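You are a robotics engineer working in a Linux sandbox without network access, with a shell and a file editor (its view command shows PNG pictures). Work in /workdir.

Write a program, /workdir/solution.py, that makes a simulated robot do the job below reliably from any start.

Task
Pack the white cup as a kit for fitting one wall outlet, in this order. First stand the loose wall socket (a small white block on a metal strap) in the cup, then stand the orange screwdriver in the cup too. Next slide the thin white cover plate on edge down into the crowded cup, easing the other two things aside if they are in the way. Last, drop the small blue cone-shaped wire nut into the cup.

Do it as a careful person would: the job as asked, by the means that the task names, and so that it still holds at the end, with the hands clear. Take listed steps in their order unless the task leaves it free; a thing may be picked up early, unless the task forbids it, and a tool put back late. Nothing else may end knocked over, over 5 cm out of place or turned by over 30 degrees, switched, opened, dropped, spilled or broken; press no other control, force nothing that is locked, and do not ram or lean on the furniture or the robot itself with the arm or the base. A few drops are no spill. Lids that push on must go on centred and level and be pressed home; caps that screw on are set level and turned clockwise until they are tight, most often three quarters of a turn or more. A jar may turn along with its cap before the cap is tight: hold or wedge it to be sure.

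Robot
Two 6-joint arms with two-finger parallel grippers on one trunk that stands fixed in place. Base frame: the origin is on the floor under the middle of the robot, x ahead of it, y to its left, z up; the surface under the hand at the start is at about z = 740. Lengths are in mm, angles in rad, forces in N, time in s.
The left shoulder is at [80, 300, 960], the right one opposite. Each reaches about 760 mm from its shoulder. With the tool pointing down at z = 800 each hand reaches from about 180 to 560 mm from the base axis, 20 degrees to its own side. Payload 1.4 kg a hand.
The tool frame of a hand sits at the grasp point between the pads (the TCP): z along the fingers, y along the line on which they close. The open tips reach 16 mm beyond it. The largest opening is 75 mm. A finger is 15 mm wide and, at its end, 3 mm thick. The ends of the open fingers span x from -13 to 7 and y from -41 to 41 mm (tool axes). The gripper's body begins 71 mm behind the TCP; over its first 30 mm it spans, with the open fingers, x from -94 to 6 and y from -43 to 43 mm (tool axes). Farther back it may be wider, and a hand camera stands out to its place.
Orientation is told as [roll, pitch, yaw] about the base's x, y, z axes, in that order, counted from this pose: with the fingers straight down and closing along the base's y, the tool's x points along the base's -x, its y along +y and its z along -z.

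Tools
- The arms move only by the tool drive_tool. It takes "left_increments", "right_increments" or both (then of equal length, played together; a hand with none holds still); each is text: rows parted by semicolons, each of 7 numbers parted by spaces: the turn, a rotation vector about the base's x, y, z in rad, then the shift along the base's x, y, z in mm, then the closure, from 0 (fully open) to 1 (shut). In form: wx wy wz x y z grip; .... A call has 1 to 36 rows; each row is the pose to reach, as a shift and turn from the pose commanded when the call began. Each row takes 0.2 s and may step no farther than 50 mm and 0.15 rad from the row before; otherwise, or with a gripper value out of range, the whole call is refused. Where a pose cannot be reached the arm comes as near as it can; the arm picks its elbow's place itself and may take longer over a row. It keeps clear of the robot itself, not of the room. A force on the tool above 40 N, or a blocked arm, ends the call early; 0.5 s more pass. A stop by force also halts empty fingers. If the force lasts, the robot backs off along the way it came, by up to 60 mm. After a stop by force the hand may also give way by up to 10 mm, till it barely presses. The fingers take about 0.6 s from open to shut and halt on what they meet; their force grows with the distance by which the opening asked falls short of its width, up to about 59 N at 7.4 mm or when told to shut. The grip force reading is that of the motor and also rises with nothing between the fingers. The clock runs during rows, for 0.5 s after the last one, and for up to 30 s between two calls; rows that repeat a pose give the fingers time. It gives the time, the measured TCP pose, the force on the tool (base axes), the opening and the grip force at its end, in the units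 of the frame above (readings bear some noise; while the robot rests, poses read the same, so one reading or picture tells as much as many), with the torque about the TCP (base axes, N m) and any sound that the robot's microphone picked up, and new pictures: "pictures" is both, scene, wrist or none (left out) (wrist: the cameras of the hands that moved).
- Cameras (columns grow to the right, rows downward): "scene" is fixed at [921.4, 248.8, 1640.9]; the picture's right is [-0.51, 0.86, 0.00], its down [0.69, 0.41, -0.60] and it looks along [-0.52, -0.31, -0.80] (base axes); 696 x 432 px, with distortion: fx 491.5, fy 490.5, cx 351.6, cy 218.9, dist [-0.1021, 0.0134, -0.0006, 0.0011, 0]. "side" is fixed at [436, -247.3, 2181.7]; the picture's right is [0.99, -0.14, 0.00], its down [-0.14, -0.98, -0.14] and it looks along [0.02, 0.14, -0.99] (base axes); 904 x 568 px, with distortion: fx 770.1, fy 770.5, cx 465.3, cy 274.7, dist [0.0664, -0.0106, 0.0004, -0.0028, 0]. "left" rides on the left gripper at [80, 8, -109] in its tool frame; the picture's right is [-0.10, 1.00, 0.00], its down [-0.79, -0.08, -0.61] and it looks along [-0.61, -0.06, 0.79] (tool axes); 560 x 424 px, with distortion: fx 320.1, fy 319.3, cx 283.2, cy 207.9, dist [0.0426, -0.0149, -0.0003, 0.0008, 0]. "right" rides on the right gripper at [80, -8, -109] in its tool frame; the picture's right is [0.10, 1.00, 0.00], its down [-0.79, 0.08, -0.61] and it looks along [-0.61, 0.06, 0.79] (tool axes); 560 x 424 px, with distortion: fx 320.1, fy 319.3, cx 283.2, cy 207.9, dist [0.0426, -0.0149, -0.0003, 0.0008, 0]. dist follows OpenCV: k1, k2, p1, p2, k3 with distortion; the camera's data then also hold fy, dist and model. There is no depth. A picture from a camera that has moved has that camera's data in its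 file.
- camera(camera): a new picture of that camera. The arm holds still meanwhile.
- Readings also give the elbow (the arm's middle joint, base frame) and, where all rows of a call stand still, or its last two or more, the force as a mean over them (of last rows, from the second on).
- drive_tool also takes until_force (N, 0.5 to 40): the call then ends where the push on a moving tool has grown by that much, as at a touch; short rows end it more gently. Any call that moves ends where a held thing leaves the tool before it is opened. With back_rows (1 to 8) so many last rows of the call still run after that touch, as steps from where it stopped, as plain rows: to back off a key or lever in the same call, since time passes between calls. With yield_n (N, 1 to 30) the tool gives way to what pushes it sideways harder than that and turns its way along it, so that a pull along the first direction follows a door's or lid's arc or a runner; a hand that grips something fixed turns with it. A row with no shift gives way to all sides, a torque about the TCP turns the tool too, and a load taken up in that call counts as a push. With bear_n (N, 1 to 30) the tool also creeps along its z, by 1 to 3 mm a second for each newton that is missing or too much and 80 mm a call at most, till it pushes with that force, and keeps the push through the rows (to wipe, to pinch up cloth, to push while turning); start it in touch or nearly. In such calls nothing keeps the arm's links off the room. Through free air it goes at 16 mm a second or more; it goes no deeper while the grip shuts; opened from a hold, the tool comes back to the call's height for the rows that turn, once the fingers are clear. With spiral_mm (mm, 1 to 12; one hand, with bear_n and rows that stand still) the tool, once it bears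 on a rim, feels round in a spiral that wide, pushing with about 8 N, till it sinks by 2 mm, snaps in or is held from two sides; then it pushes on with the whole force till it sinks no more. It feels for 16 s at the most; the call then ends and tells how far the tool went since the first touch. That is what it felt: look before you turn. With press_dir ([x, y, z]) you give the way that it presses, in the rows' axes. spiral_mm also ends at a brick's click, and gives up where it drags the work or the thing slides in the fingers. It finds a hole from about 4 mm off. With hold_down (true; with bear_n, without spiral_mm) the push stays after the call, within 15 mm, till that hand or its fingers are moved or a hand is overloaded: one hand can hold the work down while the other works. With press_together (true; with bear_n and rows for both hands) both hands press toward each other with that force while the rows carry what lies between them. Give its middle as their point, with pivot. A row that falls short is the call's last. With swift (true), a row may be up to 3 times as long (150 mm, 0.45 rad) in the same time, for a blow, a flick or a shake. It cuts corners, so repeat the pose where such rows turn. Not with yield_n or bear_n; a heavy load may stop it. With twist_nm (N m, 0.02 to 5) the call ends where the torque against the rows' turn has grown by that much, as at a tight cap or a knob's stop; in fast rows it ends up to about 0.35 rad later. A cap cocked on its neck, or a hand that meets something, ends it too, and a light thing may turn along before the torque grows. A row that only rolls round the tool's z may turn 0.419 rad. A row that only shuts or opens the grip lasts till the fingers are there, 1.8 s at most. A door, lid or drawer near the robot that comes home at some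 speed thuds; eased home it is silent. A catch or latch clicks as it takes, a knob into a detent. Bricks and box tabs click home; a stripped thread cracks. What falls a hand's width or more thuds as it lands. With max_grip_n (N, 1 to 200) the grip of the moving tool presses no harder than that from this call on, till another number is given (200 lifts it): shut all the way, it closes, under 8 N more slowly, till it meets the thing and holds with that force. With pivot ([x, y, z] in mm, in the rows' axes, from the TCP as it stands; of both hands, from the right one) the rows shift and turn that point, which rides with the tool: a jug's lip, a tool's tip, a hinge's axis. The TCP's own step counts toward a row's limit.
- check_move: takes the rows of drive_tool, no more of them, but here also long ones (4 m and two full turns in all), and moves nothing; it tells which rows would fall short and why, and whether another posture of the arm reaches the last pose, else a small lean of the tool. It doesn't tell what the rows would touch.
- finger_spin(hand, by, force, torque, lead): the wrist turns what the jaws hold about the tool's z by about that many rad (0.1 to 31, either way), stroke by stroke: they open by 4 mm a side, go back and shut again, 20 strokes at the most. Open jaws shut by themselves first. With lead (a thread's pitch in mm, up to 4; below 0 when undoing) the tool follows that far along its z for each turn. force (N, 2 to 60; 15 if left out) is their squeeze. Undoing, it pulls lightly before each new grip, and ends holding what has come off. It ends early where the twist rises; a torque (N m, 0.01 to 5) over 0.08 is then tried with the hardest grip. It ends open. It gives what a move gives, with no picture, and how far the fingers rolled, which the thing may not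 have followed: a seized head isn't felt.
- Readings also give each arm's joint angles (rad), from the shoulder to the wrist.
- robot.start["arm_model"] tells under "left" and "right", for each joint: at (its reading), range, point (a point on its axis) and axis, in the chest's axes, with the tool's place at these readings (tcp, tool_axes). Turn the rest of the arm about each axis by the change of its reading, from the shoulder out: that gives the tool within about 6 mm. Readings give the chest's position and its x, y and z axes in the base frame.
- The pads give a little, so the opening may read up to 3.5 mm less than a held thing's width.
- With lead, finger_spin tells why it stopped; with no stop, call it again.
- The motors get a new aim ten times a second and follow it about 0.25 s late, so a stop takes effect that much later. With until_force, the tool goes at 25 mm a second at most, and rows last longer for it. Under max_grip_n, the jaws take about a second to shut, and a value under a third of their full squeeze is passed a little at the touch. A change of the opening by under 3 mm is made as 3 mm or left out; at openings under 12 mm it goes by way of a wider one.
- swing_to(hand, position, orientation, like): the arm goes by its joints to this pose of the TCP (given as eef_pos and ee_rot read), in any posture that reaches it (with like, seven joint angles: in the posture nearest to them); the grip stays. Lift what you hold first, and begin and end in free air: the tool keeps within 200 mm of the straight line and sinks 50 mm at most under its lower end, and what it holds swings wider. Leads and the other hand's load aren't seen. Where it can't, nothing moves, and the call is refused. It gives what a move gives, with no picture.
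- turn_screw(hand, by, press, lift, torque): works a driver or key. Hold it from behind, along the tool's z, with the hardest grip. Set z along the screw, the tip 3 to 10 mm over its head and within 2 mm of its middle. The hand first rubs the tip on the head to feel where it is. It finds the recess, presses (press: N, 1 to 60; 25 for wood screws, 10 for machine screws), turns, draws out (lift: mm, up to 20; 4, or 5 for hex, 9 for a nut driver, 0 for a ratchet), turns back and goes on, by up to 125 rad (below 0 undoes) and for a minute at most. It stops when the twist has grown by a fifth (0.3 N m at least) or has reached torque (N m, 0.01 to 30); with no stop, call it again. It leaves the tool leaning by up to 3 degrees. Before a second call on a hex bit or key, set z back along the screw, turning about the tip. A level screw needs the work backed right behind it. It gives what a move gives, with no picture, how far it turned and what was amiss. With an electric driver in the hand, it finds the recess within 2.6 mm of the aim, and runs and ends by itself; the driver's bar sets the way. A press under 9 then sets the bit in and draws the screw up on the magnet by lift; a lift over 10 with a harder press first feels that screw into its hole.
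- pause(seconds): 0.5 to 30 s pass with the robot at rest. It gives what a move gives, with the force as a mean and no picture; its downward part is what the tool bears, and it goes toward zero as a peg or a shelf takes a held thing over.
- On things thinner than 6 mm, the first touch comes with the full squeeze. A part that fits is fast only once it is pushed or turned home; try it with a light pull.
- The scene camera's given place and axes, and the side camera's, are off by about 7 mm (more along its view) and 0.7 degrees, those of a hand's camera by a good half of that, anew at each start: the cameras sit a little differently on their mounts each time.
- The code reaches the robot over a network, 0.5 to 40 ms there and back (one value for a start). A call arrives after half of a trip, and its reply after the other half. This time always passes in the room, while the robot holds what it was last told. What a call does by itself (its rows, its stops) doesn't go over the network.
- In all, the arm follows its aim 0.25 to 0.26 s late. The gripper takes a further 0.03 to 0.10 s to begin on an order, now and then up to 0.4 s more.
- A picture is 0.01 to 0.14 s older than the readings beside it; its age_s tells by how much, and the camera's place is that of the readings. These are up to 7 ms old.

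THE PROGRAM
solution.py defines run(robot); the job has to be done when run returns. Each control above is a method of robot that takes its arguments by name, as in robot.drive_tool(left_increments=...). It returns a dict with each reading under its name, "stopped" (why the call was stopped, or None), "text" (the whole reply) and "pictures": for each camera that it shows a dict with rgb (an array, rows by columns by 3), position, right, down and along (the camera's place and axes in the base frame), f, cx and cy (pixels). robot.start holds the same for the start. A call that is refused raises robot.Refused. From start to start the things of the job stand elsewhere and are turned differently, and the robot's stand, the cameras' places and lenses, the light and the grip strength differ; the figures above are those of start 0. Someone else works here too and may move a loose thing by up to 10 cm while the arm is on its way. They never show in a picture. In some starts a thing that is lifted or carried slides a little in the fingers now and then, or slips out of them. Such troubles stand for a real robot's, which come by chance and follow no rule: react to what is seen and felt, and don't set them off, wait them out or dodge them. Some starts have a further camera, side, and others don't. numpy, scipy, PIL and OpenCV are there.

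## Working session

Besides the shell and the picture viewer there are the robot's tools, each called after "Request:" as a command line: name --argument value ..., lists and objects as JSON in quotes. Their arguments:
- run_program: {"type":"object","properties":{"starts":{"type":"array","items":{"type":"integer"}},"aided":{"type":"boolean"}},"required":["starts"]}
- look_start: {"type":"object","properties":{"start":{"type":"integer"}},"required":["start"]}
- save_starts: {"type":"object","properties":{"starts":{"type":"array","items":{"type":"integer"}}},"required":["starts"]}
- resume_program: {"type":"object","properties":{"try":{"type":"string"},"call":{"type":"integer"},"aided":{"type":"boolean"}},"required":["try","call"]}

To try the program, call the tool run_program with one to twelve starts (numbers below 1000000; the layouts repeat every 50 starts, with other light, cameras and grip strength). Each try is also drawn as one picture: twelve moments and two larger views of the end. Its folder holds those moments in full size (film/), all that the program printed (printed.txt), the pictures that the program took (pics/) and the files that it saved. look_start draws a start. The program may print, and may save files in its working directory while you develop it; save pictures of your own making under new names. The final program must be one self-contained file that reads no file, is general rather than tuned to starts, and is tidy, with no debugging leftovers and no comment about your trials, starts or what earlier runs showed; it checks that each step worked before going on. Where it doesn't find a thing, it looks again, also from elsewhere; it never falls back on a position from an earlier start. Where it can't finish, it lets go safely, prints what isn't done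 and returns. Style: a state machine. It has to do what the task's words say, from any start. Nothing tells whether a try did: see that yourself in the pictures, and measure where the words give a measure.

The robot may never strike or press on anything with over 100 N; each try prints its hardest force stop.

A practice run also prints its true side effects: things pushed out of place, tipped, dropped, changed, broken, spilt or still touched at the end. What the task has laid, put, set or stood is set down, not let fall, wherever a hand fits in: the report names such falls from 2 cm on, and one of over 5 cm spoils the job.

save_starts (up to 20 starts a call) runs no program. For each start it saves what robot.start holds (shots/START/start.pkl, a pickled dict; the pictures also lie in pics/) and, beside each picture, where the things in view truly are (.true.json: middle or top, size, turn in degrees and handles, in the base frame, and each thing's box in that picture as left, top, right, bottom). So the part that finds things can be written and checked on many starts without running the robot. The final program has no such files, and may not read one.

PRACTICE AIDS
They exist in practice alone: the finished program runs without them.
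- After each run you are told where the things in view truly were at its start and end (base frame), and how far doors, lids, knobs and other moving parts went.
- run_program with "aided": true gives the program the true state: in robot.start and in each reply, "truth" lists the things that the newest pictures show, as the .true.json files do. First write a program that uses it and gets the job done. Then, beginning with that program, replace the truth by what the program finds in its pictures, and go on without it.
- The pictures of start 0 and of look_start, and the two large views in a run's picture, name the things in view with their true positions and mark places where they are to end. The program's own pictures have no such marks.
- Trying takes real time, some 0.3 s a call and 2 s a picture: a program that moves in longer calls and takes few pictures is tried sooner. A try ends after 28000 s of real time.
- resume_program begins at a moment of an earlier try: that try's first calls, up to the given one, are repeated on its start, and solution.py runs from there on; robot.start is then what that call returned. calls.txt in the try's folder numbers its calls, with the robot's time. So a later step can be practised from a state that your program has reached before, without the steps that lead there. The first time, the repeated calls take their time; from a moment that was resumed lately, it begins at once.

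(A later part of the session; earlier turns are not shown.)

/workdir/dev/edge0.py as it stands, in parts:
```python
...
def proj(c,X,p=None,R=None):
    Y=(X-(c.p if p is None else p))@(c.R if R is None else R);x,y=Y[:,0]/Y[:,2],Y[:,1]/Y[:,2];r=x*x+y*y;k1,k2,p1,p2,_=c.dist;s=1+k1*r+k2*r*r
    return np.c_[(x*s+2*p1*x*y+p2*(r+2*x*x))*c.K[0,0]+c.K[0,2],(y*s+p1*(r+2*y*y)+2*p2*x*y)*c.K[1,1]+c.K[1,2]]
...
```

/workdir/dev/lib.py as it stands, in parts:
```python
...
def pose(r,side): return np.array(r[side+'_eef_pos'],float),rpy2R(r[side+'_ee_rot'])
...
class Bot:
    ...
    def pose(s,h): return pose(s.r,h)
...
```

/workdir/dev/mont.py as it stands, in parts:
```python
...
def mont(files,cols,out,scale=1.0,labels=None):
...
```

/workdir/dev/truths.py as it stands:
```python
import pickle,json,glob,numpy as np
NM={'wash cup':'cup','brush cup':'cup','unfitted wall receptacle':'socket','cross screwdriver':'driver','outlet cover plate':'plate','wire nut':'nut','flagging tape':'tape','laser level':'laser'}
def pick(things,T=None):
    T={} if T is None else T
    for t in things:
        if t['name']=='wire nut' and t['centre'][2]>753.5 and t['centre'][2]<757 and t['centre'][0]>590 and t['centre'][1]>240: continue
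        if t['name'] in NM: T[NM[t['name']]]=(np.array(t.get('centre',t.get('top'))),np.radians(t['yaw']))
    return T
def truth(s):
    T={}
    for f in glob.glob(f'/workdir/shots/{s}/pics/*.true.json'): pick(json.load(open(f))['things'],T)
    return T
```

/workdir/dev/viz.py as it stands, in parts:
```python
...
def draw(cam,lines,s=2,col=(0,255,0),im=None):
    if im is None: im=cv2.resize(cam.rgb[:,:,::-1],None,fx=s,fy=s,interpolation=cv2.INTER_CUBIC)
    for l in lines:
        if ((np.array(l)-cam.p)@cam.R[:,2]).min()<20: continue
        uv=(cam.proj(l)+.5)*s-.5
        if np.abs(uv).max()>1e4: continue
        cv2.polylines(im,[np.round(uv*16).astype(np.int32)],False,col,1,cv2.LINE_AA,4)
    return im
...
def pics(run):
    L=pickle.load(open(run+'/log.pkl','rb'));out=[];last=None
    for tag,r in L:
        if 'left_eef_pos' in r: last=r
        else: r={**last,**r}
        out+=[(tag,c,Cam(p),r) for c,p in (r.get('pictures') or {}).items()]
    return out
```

```bash
cd /workdir; cat > dev/kin2.py <<'E'
from edge0 import *
OUT=pickle.load(open('dev/kinobs.pkl','rb'))
np.set_printoptions(precision=2,suppress=True,linewidth=200)
def tau(n,q):
    p,R,P,A=fk(n,q)
    ms=[(P[1]*.5+P[2]*.5,1.2,1),(P[2]*.5+P[3]*.5,1.0,2),(P[4],.45,3),(P[5],.35,4),(p-70*R[:,2]-20*R[:,0],.7,5)]
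    return np.array([sum(np.cross(c-P[j],[0,0,-9.81*m])@A[j] for c,m,k in ms if k>=j) for j in range(6)])/1000
# per-view joint solution: camera pose in IK of the read pose
for d in OUT:
    d['qi']=ik(d['n'],d['p'],d['R'])[0];d['tau']=tau(d['n'],d['qi']);_,_,d['P'],d['A']=fk(d['n'],d['qi'])
    c=Cam.__new__(Cam);c.K=d['K'];c.dist=d['dist'];d['c']=c
    # linear obs of the hand's twist (shift at tcp, turn)
    def r(x):
        Rt=rv(x[3:]/100)@d['R'];p=d['p']+x[:3]
        return np.concatenate([((proj(c,X,p+Rt@d['cp'],Rt@d['cR'])-m)*nn).sum(1)*w for _,X,m,nn,w,_ in d['obs']])
    so=least_squares(lambda x:np.r_[r(x),x/200],np.zeros(6),loss='soft_l1',f_scale=.5);d['x']=so.x
    H=so.jac.T@so.jac/0.8**2
    C=np.linalg.inv(H)+np.diag([.8,.8,.8,.35,.35,.5])**2
    d['W']=np.linalg.cholesky(np.linalg.inv(C)).T
    d['J']=np.vstack([np.cross(d['A'],d['p']-d['P'][:6]).T,d['A'].T*100])*np.pi/180
print('q read - ik', np.degrees(np.std([d['q']-d['qi'] for d in OUT],0)))
keys=sorted({(d['s'],d['n']) for d in OUT})
def feats(d,mode):
    F=[d['J']];S=[np.full(6,1.5)]
    if 'g' in mode: F.append(d['J']*d['tau']);S.append([.01,.3,.3,1,1,1])
    if 'e' in mode: F+= [d['J']*np.sin(d['qi']),d['J']*np.cos(d['qi'])];S+=[np.full(6,.7)]*2
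    if 'm' in mode: F.append(np.block([[d['R'],np.zeros((3,3))],[np.zeros((3,3)),d['R']]]));S.append([2,2,2,2,2,2])
    if 'b' in mode:
        r=d['p']-d['P'][0];K=np.array([[0,r[2],-r[1]],[-r[2],0,r[0]],[r[1],-r[0],0]])/100
        F.append(np.block([[np.eye(3),K],[np.zeros((3,3)),np.eye(3)]]));S.append([3,3,3,1,1,1])
    return np.hstack(F),np.concatenate(S)
for mode in ['','g','e','m','b','gm','ge','gb','gemb']:
    E=[];E0=[];chi=[]
    for k in keys:
        D=[d for d in OUT if (d['s'],d['n'])==k]
        def fit(D):
            S=feats(D[0],mode)[1];w=np.ones(len(D))
            for it in range(4):
                A=np.vstack([wi*d['W']@feats(d,mode)[0] for d,wi in zip(D,w)]+[np.diag(1/S)]);b=np.concatenate([wi*d['W']@d['x'] for d,wi in zip(D,w)]+[np.zeros(len(S))])
                x=np.linalg.lstsq(A,b,rcond=None)[0];w=np.array([min(1,4/np.linalg.norm(d['W']@(feats(d,mode)[0]@x-d['x']))) for d in D])**.5
            return x
        for i,d in enumerate(D):
            x=fit(D[:i]+D[i+1:]);e=feats(d,mode)[0]@x-d['x'];chi.append(np.linalg.norm(d['W']@e))
            P0=d['obs'][0][5]
            if np.linalg.norm(P0-d['p'])<150: E.append(e[:3]+np.cross(e[3:]/100,P0-d['p']));E0.append(d['x'][:3]+np.cross(d['x'][3:]/100,P0-d['p']))
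        if mode in('','gm'): print(k,len(D),fit(D))
    print('mode',mode,'median chi %.2f'%np.median(chi),'obj err med/90',np.percentile(np.linalg.norm(E,axis=1),[50,90]),'raw',np.percentile(np.linalg.norm(E0,axis=1),[50,90]))
E
time python3 dev/kin2.py
```

```text
q read - ik [ 0.04  0.06  0.08  0.07 24.35  0.05]
(2, 'left') 14 [-0.73  0.46 -0.58  0.82  0.99  1.01]
(2, 'right') 8 [ 0.61 -0.96  1.87 -2.3  -1.12  3.06]
(4, 'left') 12 [ 1.12 -0.15 -0.12  0.05 -2.08 -1.94]
(4, 'right') 7 [-0.99  1.23 -1.22  1.45  0.65 -3.38]
(7, 'left') 11 [ 0.56 -2.91  2.62 -3.61 -0.94  1.89]
(7, 'right') 7 [ 0.12 -1.79  2.74 -2.84  0.26  3.13]
(13, 'left') 13 [ 0.07 -0.67  0.63 -0.58 -0.27  0.18]
(13, 'right') 5 [-0.39  1.47 -1.81  2.6   0.4  -2.47]
(17, 'left') 13 [-0.94  2.42 -2.92  4.21  0.41 -1.48]
(17, 'right') 7 [-2.07  2.92 -2.59  4.46 -0.79 -3.89]
(25, 'left') 12 [ 1.33 -0.36  0.28 -0.66 -3.06  0.01]
(25, 'right') 9 [ 0.51  1.45 -2.05  2.22 -2.42 -1.03]
mode  median chi 4.61 obj err med/90 [3.98 8.63] raw [ 7.57 15.81]
mode g median chi 4.42 obj err med/90 [3.89 8.17] raw [ 7.57 15.81]
mode e median chi 4.31 obj err med/90 [3.52 5.54] raw [ 7.57 15.81]
mode m median chi 4.92 obj err med/90 [4.22 8.29] raw [ 7.57 15.81]
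mode b median chi 3.44 obj err med/90 [2.6  5.56] raw [ 7.57 15.81]
(2, 'left') 14 [-0.75  0.13  0.09  0.97  1.16  0.62  0.    0.03 -0.16  0.57 -1.05  0.03  0.76  0.13  1.28 -0.3  -0.23 -0.69]
(2, 'right') 8 [ 0.84 -3.81  2.75 -2.68 -1.58  2.17 -0.    0.24 -0.04 -0.42  0.95 -0.   -0.53  0.2  -0.83 -0.5   0.92  2.12]
(4, 'left') 12 [ 1.1  -0.4  -0.28 -0.01 -2.19 -1.29 -0.   -0.01  0.1   0.5   0.25 -0.01 -2.12  0.36  0.42  0.14  0.34  1.16]
(4, 'right') 7 [-0.81  1.67 -0.89  1.04  0.27 -2.11 -0.   -0.03 -0.12  0.69 -0.76  0.    2.32 -0.19 -1.83 -0.63  0.37 -2.06]
(7, 'left') 11 [ 0.96 -5.35  5.29 -3.72 -1.65  1.22  0.    0.27 -0.52  0.41  2.56  0.   -2.12  0.79 -1.33  1.84  1.6  -1.59]
(7, 'right') 7 [ 0.12 -3.71  1.17 -2.52  0.37  2.21  0.    0.22  0.2  -0.56 -0.53 -0.01  1.66  0.86 -2.39  0.82  0.24  1.87]
(13, 'left') 13 [ 0.09 -0.83  0.49 -1.07 -0.34  0.1   0.    0.04  0.11  0.54 -0.53 -0.   -0.17  0.13 -2.97  0.28  0.16 -0.16]
(13, 'right') 5 [-0.32  1.3   0.47 -0.41  0.22 -1.76 -0.   -0.09  0.12  0.84 -0.69  0.01 -4.8  -1.94  0.74 -0.65  0.76 -0.94]
(17, 'left') 13 [-0.37  3.09 -4.02  3.9  -0.6  -0.84 -0.   -0.16  0.44 -0.01 -1.04  0.02 -3.09  1.42 -0.16  1.93 -0.25  0.23]
(17, 'right') 7 [-2.08  2.83 -1.56  5.16 -0.73 -2.59  0.    0.   -0.28  2.59 -0.9   0.01 -3.05 -0.55  1.04  0.58 -0.41 -2.39]
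(25, 'left') 12 [ 1.31 -0.67 -0.54 -1.   -3.17  0.    0.    0.05  0.24  0.15  1.18  0.   -0.69  0.14 -2.22  0.04 -0.36 -0.06]
(25, 'right') 9 [ 0.57  1.9  -1.76  1.34 -2.61 -0.66 -0.   -0.05  0.06  0.46  0.14  0.    0.33 -0.26 -3.48 -0.3   0.63 -0.56]
mode gm median chi 4.68 obj err med/90 [4.07 9.09] raw [ 7.57 15.81]
mode ge median chi 4.26 obj err med/90 [3.2  6.27] raw [ 7.57 15.81]
mode gb median chi 3.11 obj err med/90 [2.32 6.52] raw [ 7.57 15.81]
mode gemb median chi 3.17 obj err med/90 [2.33 6.51] raw [ 7.57 15.81]
real	0m3.881s
user	0m3.773s
sys	0m0.069s
```

```bash
cd /workdir; sed -i "s/for mode in \['','g'.*/for mode in ['b','bG']:/; s/if mode in('','gm'): print/if mode in('b',): print/" dev/kin2.py; sed -i "s/    if 'e' in mode/    if 'G' in mode: F.append((d['J']*d['tau']*[0,1,1,4,4,4]).sum(1,keepdims=True));S.append([.3])\n    if 'e' in mode/" dev/kin2.py; cat >> dev/kin2.py <<'E'
print([d['chest'] for d in OUT[::25]])
for d in OUT[10:22]: print(d['n'],d['q'],d['qi'])
E
python3 dev/kin2.py
```

```text
q read - ik [ 0.04  0.06  0.08  0.07 24.35  0.05]
(2, 'left') 14 [-0.39  0.55 -0.24  0.97  1.16  1.32  3.25  1.64 -1.55  0.26 -1.07  0.1 ]
(2, 'right') 8 [ 0.45  0.71 -0.6  -1.44 -1.09  3.12 -6.05 -3.53  1.23 -0.23 -0.42  0.11]
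(4, 'left') 12 [ 0.35 -0.28  0.47  0.18 -1.82 -2.52  2.47 -5.15 -1.18  0.26 -1.05 -0.09]
(4, 'right') 7 [-0.35  0.28 -0.1   1.34  0.93 -2.86  7.14  0.27 -0.74 -0.51 -0.5  -0.09]
(7, 'left') 11 [  0.72   0.07  -0.38  -4.46  -1.34   2.27 -17.63   3.74   7.44  -0.22   0.85  -0.18]
(7, 'right') 7 [ -0.48   0.42  -0.78  -1.56   0.8    2.98 -11.24  -1.34   0.12  -0.93  -0.87  -0.12]
(13, 'left') 13 [ 0.04 -0.25  0.82 -0.85 -0.19  0.2   0.27  0.07  1.26  0.07 -0.56 -0.01]
(13, 'right') 5 [-0.13  1.09 -1.27  2.79  0.78 -2.03  4.68  0.42 -3.16 -0.01 -1.07 -0.03]
(17, 'left') 13 [-0.05  0.35  0.12  3.82  0.81 -0.85 15.61  1.82 -2.19  0.14 -0.89  0.01]
(17, 'right') 7 [-0.88  1.64 -0.28  4.25 -0.3  -2.94 12.8   1.34 -0.22 -0.94 -2.03 -0.22]
(25, 'left') 12 [ 0.88  0.16  0.33 -0.69 -3.02 -0.19 -1.28 -2.56 -0.82 -0.27 -1.24 -0.23]
(25, 'right') 9 [ 0.51 -0.17 -0.48  1.92 -2.01 -0.92  5.24  1.67 -0.6  -1.23  0.05  0.13]
mode b median chi 3.44 obj err med/90 [2.6  5.56] raw [ 7.57 15.81]
mode bG median chi 3.23 obj err med/90 [2.42 5.19] raw [ 7.57 15.81]
[([0.2, -0.0, 960.1], [[1.0, 0.0, 0.0], [0.0, 1.0, 0.0], [0.0, 0.0, 1.0]]), ([-0.1, -0.1, 959.9], [[1.0, 0.0, 0.0], [0.0, 1.0, 0.0], [0.0, 0.0, 1.0]]), ([-0.1, -0.1, 960.3], [[1.0, 0.0, 0.0], [0.0, 1.0, 0.0], [0.0, 0.0, 1.0]]), ([0.1, 0.0, 960.0], [[1.0, 0.0, 0.0], [0.0, 1.0, 0.0], [0.0, 0.0, 1.0]]), ([-0.0, 0.0, 960.0], [[1.0, 0.0, 0.0], [0.0, 1.0, 0.0], [0.0, 0.0, 1.0]])]
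left [0.64 0.6  1.67 0.85 1.9  1.55] [0.64 0.6  1.67 0.85 1.25 1.55]
left [ 0.72  0.68  1.46  1.03  1.69 -1.22] [ 0.72  0.68  1.46  1.03  1.45 -1.22]
left [ 0.25  0.05  2.28  0.    1.53 -0.05] [ 0.25  0.05  2.28  0.    1.61 -0.05]
left [ 0.28  0.89  0.67  1.23  1.55 -0.04] [ 0.28  0.89  0.67  1.23  1.59 -0.04]
right [0.58 0.29 1.47 1.38 1.57 0.38] [0.58 0.29 1.47 1.38 1.58 0.38]
right [0.58 0.29 1.47 1.38 1.57 0.38] [0.58 0.29 1.47 1.38 1.57 0.37]
right [ 0.27  0.47  1.2   1.33  1.57 -0.02] [ 0.27  0.47  1.2   1.33  1.57 -0.02]
right [0.99 0.78 1.26 0.93 1.9  1.1 ] [0.99 0.78 1.26 0.93 1.25 1.1 ]
right [ 1.13  1.08  0.94  1.13  2.08 -1.52] [ 1.13  1.08  0.94  1.13  1.06 -1.52]
right [ 0.69  0.76  1.49  0.53  1.11 -0.89] [ 0.69  0.76  1.49  0.53  2.04 -0.89]
right [ 0.56  0.64  1.22  0.6   1.4  -0.22] [ 0.55  0.64  1.22  0.6   1.75 -0.22]
right [ 0.56  0.85  1.03  0.48  1.33 -0.23] [ 0.56  0.85  1.02  0.48  1.81 -0.23]
```

```bash
cd /workdir; cat > dev/kin3.py <<'E'
exec(open('dev/kin2.py').read().split("def feats")[0])
def jac(n,q):
    p,R,P,A=fk(n,q);return np.vstack([np.cross(A,p-P[:6]).T,A.T*100])*np.pi/180
J0={n:jac(n,ik(n,[395,300*SG[n],885],R0)[0]) for n in SG}
def feats(d,mode):
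    J=d['J'].copy()
    if 'c' in mode: J[:3]-=J0[d['n']][:3]
    F=[J,np.eye(6)[:,:3]];S=[[.6,.6,.6,2.6,1.8,2.3],[3,3,3] if 'c' in mode else [12,8,4]]
    if 'G' in mode: F.append((d['J']*d['tau']*[0,1,1,4,4,4]).sum(1,keepdims=True));S.append([.3])
    if 'H' in mode: F.append((d['J']*d['tau']*[0,1,1,1,1,1]).sum(1,keepdims=True));S.append([.3])
    if 'g' in mode: F.append(d['J']*d['tau']);S.append([.01,.1,.1,.5,.5,.5])
    if 'e' in mode: F+= [d['J']*np.sin(d['qi']),d['J']*np.cos(d['qi'])];S+=[np.full(6,.4)]*2
    if 'k' in mode: F+= [d['J']*(d['qi']-[0,.46,1.63,1.05,1.57,0])];S+=[np.full(6,.5)]
    if 'm' in mode: F.append(np.vstack([d['R'],np.zeros((3,3))]));S.append([1.5,1.5,1.5])
    return np.hstack(F),np.concatenate(S)
def fit(D,mode):
    S=feats(D[0],mode)[1];w=np.ones(len(D))
    for it in range(4):
        A=np.vstack([wi*d['W']@feats(d,mode)[0] for d,wi in zip(D,w)]+[np.diag(1/S)]);b=np.concatenate([wi*d['W']@d['x'] for d,wi in zip(D,w)]+[np.zeros(len(S))])
        x=np.linalg.lstsq(A,b,rcond=None)[0];w=np.array([min(1,4/np.linalg.norm(d['W']@(feats(d,mode)[0]@x-d['x']))) for d in D])**.5
    return x
for mode in ['','c','cG','cH','cg','cGe','cGk','cGm','G']:
    E=[];E0=[];chi=[]
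    for k in keys:
        D=[d for d in OUT if (d['s'],d['n'])==k]
        for i,d in enumerate(D):
            x=fit(D[:i]+D[i+1:],mode);e=feats(d,mode)[0]@x-d['x'];chi.append(np.linalg.norm(d['W']@e))
            P0=d['obs'][0][5]
            if np.linalg.norm(P0-d['p'])<150: E.append(e[:3]+np.cross(e[3:]/100,P0-d['p']))
            if mode=='cG' and chi[-1]>8: print('   bad',k,d['tag'],[o[0] for o in d['obs']],e,chi[-1])
        if mode in('cG',): print(k,len(D),fit(D,mode))
    print('mode',mode,'median chi %.2f'%np.median(chi),'obj err med/90',np.percentile(np.linalg.norm(E,axis=1),[50,90]),np.median(np.abs(E),0))
E
python3 dev/kin3.py
```

```text
q read - ik [ 0.04  0.06  0.08  0.07 24.35  0.05]
mode  median chi 3.61 obj err med/90 [2.53 5.15] [1.19 1.16 0.97]
mode c median chi 3.62 obj err med/90 [2.58 5.3 ] [1.14 1.15 0.95]
   bad (2, 'left') nut ['socket'] [-10.34  -5.53 -21.8    8.99  -8.    -2.96] 8.462956620692927
(2, 'left') 14 [-0.32 -0.78 -0.12  1.    1.02  1.38  2.42  0.13  3.73  0.05]
(2, 'right') 8 [ 0.38  0.1  -0.07 -2.02 -1.26  2.94  2.07 -1.15  1.12  0.03]
   bad (4, 'left') socket ['socket'] [-1.4   8.5  -5.66 -9.87  1.47  0.79] 9.593284539322209
(4, 'left') 12 [ 0.58 -1.24  0.36  0.15 -2.12 -2.41  2.32 -0.46  5.2   0.06]
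   bad (4, 'right') cup ['cup'] [ 28.61 -12.91   0.4    0.44   0.3   21.08] 8.545753628775927
(4, 'right') 7 [-0.3  -0.7   0.03  1.16  0.6  -2.86  4.08 -1.23  3.28  0.07]
   bad (7, 'left') cup ['cup'] [-12.08   0.24  -6.81  -2.93  -4.98   5.2 ] 14.535606511033267
(7, 'left') 11 [ 0.75  0.52 -0.48 -4.77 -1.33  2.26  2.21  0.66  2.69  0.01]
(7, 'right') 7 [-0.64 -0.3  -0.64 -2.17  0.2   2.62 -0.2  -0.87  3.12  0.05]
   bad (13, 'left') cup ['cup'] [ -6.43 -23.94   3.69   0.57   0.74  26.99] 11.556264890987112
   bad (13, 'left') cup ['cup'] [ -9.31  22.05   1.    -0.18   0.2  -23.4 ] 10.088729812076991
(13, 'left') 13 [ 0.17 -1.09  0.74 -0.9  -0.27  0.31  1.84  0.22  4.35  0.06]
(13, 'right') 5 [ 0.25 -0.86 -0.92  3.77  0.21 -2.03 -0.9   1.93 -1.38  0.01]
(17, 'left') 13 [ 0.21 -1.21  0.17  3.77  0.74 -0.68  2.8   0.25  6.66  0.09]
(17, 'right') 7 [-0.29 -1.07 -0.09  4.73 -0.84 -2.54  2.63 -4.67  5.68  0.13]
   bad (25, 'left') cup ['cup'] [-18.62 -21.74   3.79   0.41   0.99  23.17] 9.526674272885396
(25, 'left') 12 [ 0.59 -1.78 -0.06 -0.81 -3.21 -0.56  3.26  0.92  9.38  0.14]
(25, 'right') 9 [ 0.86 -0.69 -0.16  1.65 -2.51 -0.69  2.09 -0.49  4.9   0.06]
mode cG median chi 3.30 obj err med/90 [2.38 4.62] [0.95 1.09 1.04]
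mode cH median chi 3.42 obj err med/90 [2.62 4.9 ] [1.18 1.14 1.05]
mode cg median chi 3.26 obj err med/90 [2.36 5.22] [0.95 1.06 0.99]
mode cGe median chi 3.27 obj err med/90 [2.31 5.79] [1.07 0.9  1.09]
mode cGk median chi 3.26 obj err med/90 [2.27 5.8 ] [1.1  0.98 1.08]
mode cGm median chi 3.10 obj err med/90 [2.28 5.57] [0.96 1.   1.14]
mode G median chi 3.29 obj err med/90 [2.46 4.89] [1.11 0.91 1.14]
```

```bash
cd /workdir; cat > dev/v1.py <<'E'
from edge0 import *
ims=[]
for s,tg,k in ((2,'socket',0),(7,'socket',1),(13,'socket',2),(25,'socket',1),(2,'plate',0),(17,'plate',1),(13,'cup',0),(25,'cup',1)):
    T=pickle.load(open(f'runs/004_start{s}/T.pkl','rb'))
    tag,n,c,r=[x for x in pics(f'runs/004_start{s}') if x[0]==tg][k]
    u=c.proj(T[tg][0]+([0,0,800-T[tg][0][2]] if tg=='cup' else 0))[0];h=100 if tg!='cup' else 130
    m=np.clip(u-h,0,[560-2*h,424-2*h]).astype(int)
    ims.append(cv2.resize(c.rgb[m[1]:m[1]+2*h,m[0]:m[0]+2*h,::-1],(400,400),interpolation=cv2.INTER_CUBIC))
mont(ims,4,'dev/m1.png')
E
python3 dev/v1.py
```

```text
(no output)
```

View /workdir/dev/m1.png

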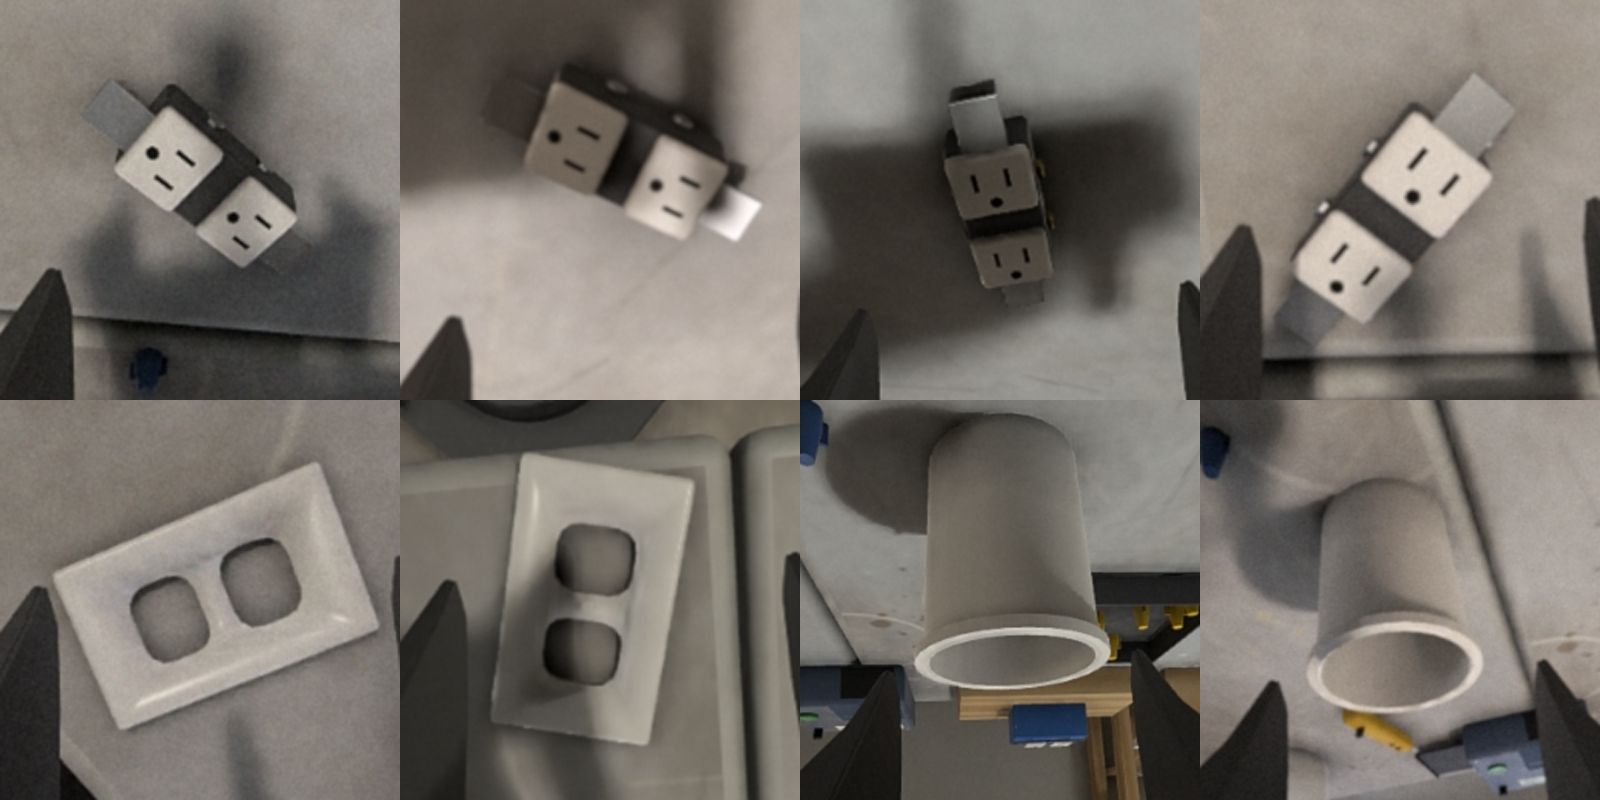

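```bash
cd /workdir; cat > dev/v2.py <<'E'
from edge0 import *
ims=[]
for s in (0,1,3,5,8,9,11,14):
    st=pickle.load(open(f'shots/{s}/start.pkl','rb'));c=Cam(st['pictures']['scene'])
    for h in SG:
        p,R=pose(st,h);u=c.proj(p-100*R[:,2])[0]
        if not(70<u[0]<626 and 70<u[1]<362): continue
        box=lambda x0,x1,y,z0,z1:[np.array(l)@R.T+p for l in ([[x0,-y,z0],[x1,-y,z0],[x1,y,z0],[x0,y,z0],[x0,-y,z0]],[[x0,-y,z1],[x1,-y,z1],[x1,y,z1],[x0,y,z1],[x0,-y,z1]])]
        c.rgb=(255*(st['pictures']['scene']['rgb']/255.)**.5).astype(np.uint8)
        im=draw(c,box(-94,6,43,-71,-101),3);im=draw(c,box(70,90,20,-100,-120)+[np.array([[0,0,0],[0,0,16.]])@R.T+p],3,(0,0,255),im)
        m=((u-70)*3).astype(int);ims.append(im[m[1]:m[1]+420,m[0]:m[0]+420])
print(len(ims));mont(ims[:8],4,'dev/m1.png',0.9)
E
python3 dev/v2.py
```

```text
16
```

View /workdir/dev/m1.png

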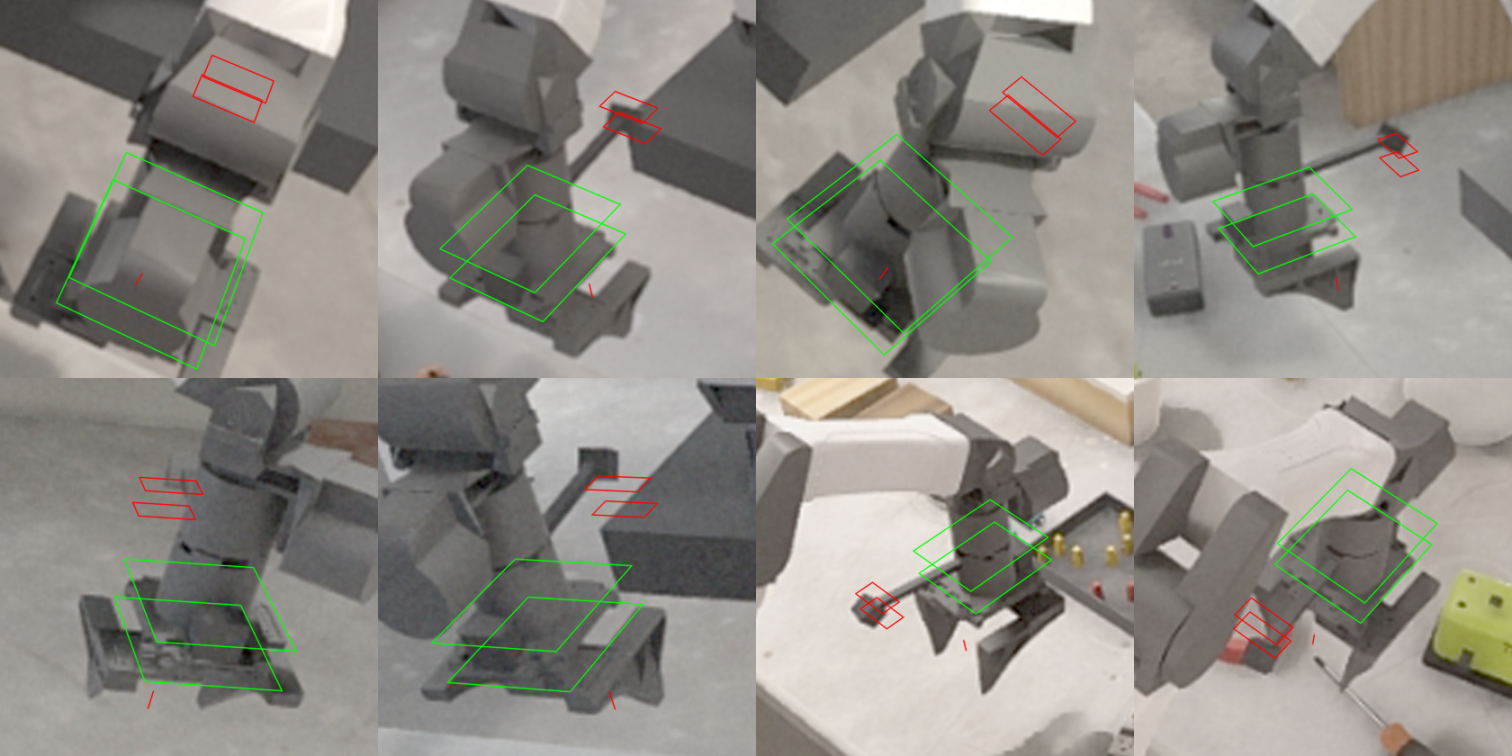

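```bash
mkdir -p /workdir/dev/src; cd /workdir/dev/src; cat > 01_geometry.py <<'E'
"""Pack a cup with a wall socket, a screwdriver, a cover plate and a wire nut.

Things are found by fitting their outlines to the camera pictures. Each fit also refines a model
of the arm's own errors, so that the hands go where the things truly are. The left hand packs the
cup; the right hand fetches the screwdriver and hands it over. The socket and the screwdriver are
leant against the cup's far wall, the plate goes down across the middle, and the nut drops into
the near half. The job is a state machine (class Job). Lengths are in mm, angles in rad.
"""
import itertools
import math

import cv2
import numpy as np

TABLE = 740.0
RIM = TABLE + 110.0
FLOOR = TABLE + 4.0
UP = np.array([0.0, 0.0, 1.0])
DEG = math.pi / 180
SIDES = {'left': 1, 'right': -1}


class Trouble(Exception):
    """A step did not work."""


# ------------------------------------------------------------------------------------ geometry

def turn(vector):
    return cv2.Rodrigues(np.array(vector, float))[0]


def turn_vector(rotation):
    return cv2.Rodrigues(np.array(rotation, float))[0].ravel()


def about_x(angle):
    return turn([angle, 0, 0])


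def about_y(angle):
    return turn([0, angle, 0])


def about_z(angle):
    return turn([0, 0, angle])


def norm(vector):
    return float(np.linalg.norm(vector))


def heading(angle):
    return np.array([math.cos(angle), math.sin(angle), 0.0])


def bearing(vector):
    return math.atan2(vector[1], vector[0])


def skew(v):
    return np.array([[0, -v[2], v[1]], [v[2], 0, -v[0]], [-v[1], v[0], 0]])


class Pose:
    """A place p and axes R (as columns). A twist is a shift and a turn about p, in outer axes."""

    def __init__(self, p=(0, 0, 0), R=np.eye(3)):
        self.p = np.array(p, float)
        self.R = np.array(R, float)

    def __matmul__(self, other):
        if isinstance(other, Pose):
            return Pose(self.p + self.R @ other.p, self.R @ other.R)
        return np.asarray(other, float) @ self.R.T + self.p

    def __add__(self, shift):
        return Pose(self.p + shift, self.R)

    def inverse(self):
        return Pose(-self.p @ self.R, self.R.T)

    def twisted(self, twist):
        return Pose(self.p + twist[:3], turn(twist[3:]) @ self.R)

    def twist_to(self, other):
        return np.r_[other.p - self.p, turn_vector(other.R @ self.R.T)]

    def turned_about(self, point, rotation):
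        return Pose(point + rotation @ (self.p - point), rotation @ self.R)


def carry_twist(origin, point):
    """The matrix that restates a twist about origin as one about point."""
    matrix = np.eye(6)
    matrix[:3, 3:] = -skew(point - origin)
    return matrix


FINGERS_DOWN = np.diag([-1.0, 1.0, -1.0])


def tool_axes(yaw, pitch=0.0):
    """Fingers that close level, pitched from straight down toward the heading yaw."""
    return about_z(yaw) @ about_y(-pitch) @ FINGERS_DOWN


# ---------------------------------------------------------------------------------- kinematics

JOINT_RANGE = np.array([[-2.583, 3.019], [-1.536, 2.059], [0.035, 3.054],
                        [-1.536, 1.536], [0.035, 3.107], [-2.059, 2.059]])
UPPER_ARM = 264.0
FOREARM = math.hypot(245, 60)
FOREARM_BEND = math.atan2(60, 245)
SQUARE_POSTURE = np.array([0, 0, math.pi / 2, 0, math.pi / 2, 0])
SQUARE_AXES = np.array([[0.0, 0, 1], [0, 1, 0], [-1, 0, 0]])


def shoulder(side):
    return np.array([60.0, 300.0 * SIDES[side], 919.0])


def outward(side, point):
    """The heading from an arm's first joint to a point."""
    return bearing(point - shoulder(side))


def forward(side, joints):
    """The tool's pose at these joint angles, with each joint's place and axis."""
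    s = SIDES[side]
    points = np.array([[60, 0, 919], [80, 0, 960], [80, 0, 1224], [325, 0, 1284], [399, 0, 1284],
                       [434.3, 0, 1284], [565.3, 0, 1240]]) + [0, 300 * s, 0]
    axes = np.array([[0, 0, -s], [0, 1, 0], [0, 1, 0], [0, 1, 0], [0, 0, -s], [-s, 0, 0]], float)
    tool = SQUARE_AXES
    for i, change in enumerate(joints - SQUARE_POSTURE):
        rotation = turn(axes[i] * change)
        points[i + 1:] = (points[i + 1:] - points[i]) @ rotation.T + points[i]
        axes[i + 1:] = axes[i + 1:] @ rotation.T
        tool = rotation @ tool
    return Pose(points[6], tool), points[:6], axes


def inverse(side, pose):
    """Joint angles for a pose, and their least distance from a limit (below 0: out of reach)."""
    s = SIDES[side]
    wrist = pose @ [-44, 0, -166.3] - shoulder(side)
    azimuth = bearing(wrist)
    local = about_z(-azimuth) @ pose.R
    pitch = math.atan2(-local[2, 2], local[0, 2])
    yaw = math.asin(max(-1.0, min(1.0, local[1, 2])))
    out = math.hypot(wrist[0], wrist[1]) - 20 - 74 * math.cos(pitch)
    up = wrist[2] - 41 + 74 * math.sin(pitch)
    cosine = (out * out + up * up - UPPER_ARM ** 2 - FOREARM ** 2) / (2 * UPPER_ARM * FOREARM)
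    elbow = math.acos(max(-1.0, min(1.0, cosine)))
    lift = math.atan2(up, out) + math.atan2(FOREARM * math.sin(elbow),
                                            UPPER_ARM + FOREARM * math.cos(elbow))
    bend = math.remainder(pitch + lift - elbow - FOREARM_BEND, 2 * math.pi)
    rest = (about_y(pitch) @ about_z(yaw) @ SQUARE_AXES).T @ local
    joints = np.array([-s * azimuth, math.pi / 2 - lift, elbow + FOREARM_BEND, bend,
                       math.pi / 2 - s * yaw, -s * bearing(rest[:, 0])])
    if abs(cosine) > 1:
        return joints, 1 - abs(cosine)
    return joints, min(elbow / 2, (joints - JOINT_RANGE[:, 0]).min(),
                       (JOINT_RANGE[:, 1] - joints).min())


def jacobian(tool, points, axes):
    return np.vstack([np.cross(axes, tool.p - points).T, axes.T])


def droop(tool, points, axes):
    """How far each joint gives under the arm's weight, up to a common factor."""
    weights = [((points[1] + points[2]) / 2, 1.2), ((points[2] + points[3]) / 2, 1.0),
               (points[4], 0.45), (points[5], 0.35), (tool @ [-20, 0, -70], 0.7)]
    torques = [sum(np.cross(at - points[j], -UP * mass) for at, mass in weights[j - 1:]) @ axes[j]
               for j in range(1, 6)]
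    return np.r_[0, torques] * [0, 1, 1, 4, 4, 4] * 0.00981 * DEG
E
cat > /workdir/dev/col.py <<'E'
from edge0 import *
np.set_printoptions(precision=2,suppress=True,linewidth=200)
from truths import truth
import json,glob
rows={k:[] for k in ('cap','fer','nut','tape','laser','table')}
for s in range(40):
    st=pickle.load(open(f'shots/{s}/start.pkl','rb'));T=truth(s)
    for n in st['pictures']:
        c=Cam(st['pictures'][n]);L=np.log(cv2.GaussianBlur(c.rgb.astype(np.float32),(0,0),1.)+12)
        a=L[...,0]-L[...,2];b=L[...,1]-(L[...,0]+L[...,2])/2
        G=np.stack(np.meshgrid(np.arange(330,750,10.),np.arange(-450,650,10.),[740.]),-1).reshape(-1,3)
        G=G[(G-c.p)@c.R[:,2]>50];uv=proj(c,G);ok=(uv[:,0]>0)&(uv[:,0]<a.shape[1]-1)&(uv[:,1]>0)&(uv[:,1]<a.shape[0]-1);uv=uv[ok].astype(int)
        a0,b0=np.median(a[uv[:,1],uv[:,0]]),np.median(b[uv[:,1],uv[:,0]]);rows['table'].append((a0,b0,0))
        d,y=T['driver']
        for k,P,f in (('cap',d-hor(y)*94,a),('fer',d-hor(y)*8,a),('nut',T['nut'][0],-a),('tape',T['tape'][0]+[44,0,15],a),('laser',T['laser'][0]+[0,20,45],b)):
            if n not in('scene','side'): continue
            u=proj(c,P[None])[0].astype(int)
            if not(8<u[0]<a.shape[1]-8 and 8<u[1]<a.shape[0]-8): continue
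            w=f[u[1]-7:u[1]+8,u[0]-7:u[0]+8];i=np.unravel_index(w.argmax(),w.shape);v=(u[1]-7+i[0],u[0]-7+i[1])
            if w.max()>(.2 if k!='nut' else 0)+(a0 if f is a else 0): rows[k].append((a[v]-a0,b[v]-b0,L[v].mean()))
for k,v in rows.items(): print(k,len(v));print(np.percentile(v,[2,10,50,90,98],axis=0).T)
E
cd /workdir; python3 dev/col.py
```

```text
cap 75
[[ 0.26  0.63  0.93  1.1   1.21]
 [-0.14 -0.08 -0.05 -0.03  0.27]
 [ 3.53  3.77  4.38  4.61  4.69]]
fer 80
[[ 0.46  0.78  0.86  0.91  0.92]
 [-0.08 -0.07 -0.06 -0.04 -0.04]
 [ 4.23  4.31  4.55  4.69  4.75]]
nut 78
[[-0.83 -0.72 -0.55 -0.41 -0.3 ]
 [-0.07 -0.06 -0.05 -0.03 -0.02]
 [ 3.46  3.64  4.05  4.4   4.65]]
tape 79
[[ 0.7   0.72  0.81  1.01  1.06]
 [-0.44 -0.42 -0.34 -0.31 -0.29]
 [ 3.7   3.76  4.3   4.55  4.6 ]]
laser 61
[[0.46 0.73 0.9  1.03 1.09]
 [0.3  0.5  0.59 0.65 0.68]
 [4.2  4.35 4.45 4.63 4.69]]
table 160
[[-0.02  0.04  0.08  0.14  0.16]
 [-0.01 -0.01  0.01  0.02  0.03]
 [ 0.    0.    0.    0.    0.  ]]
```

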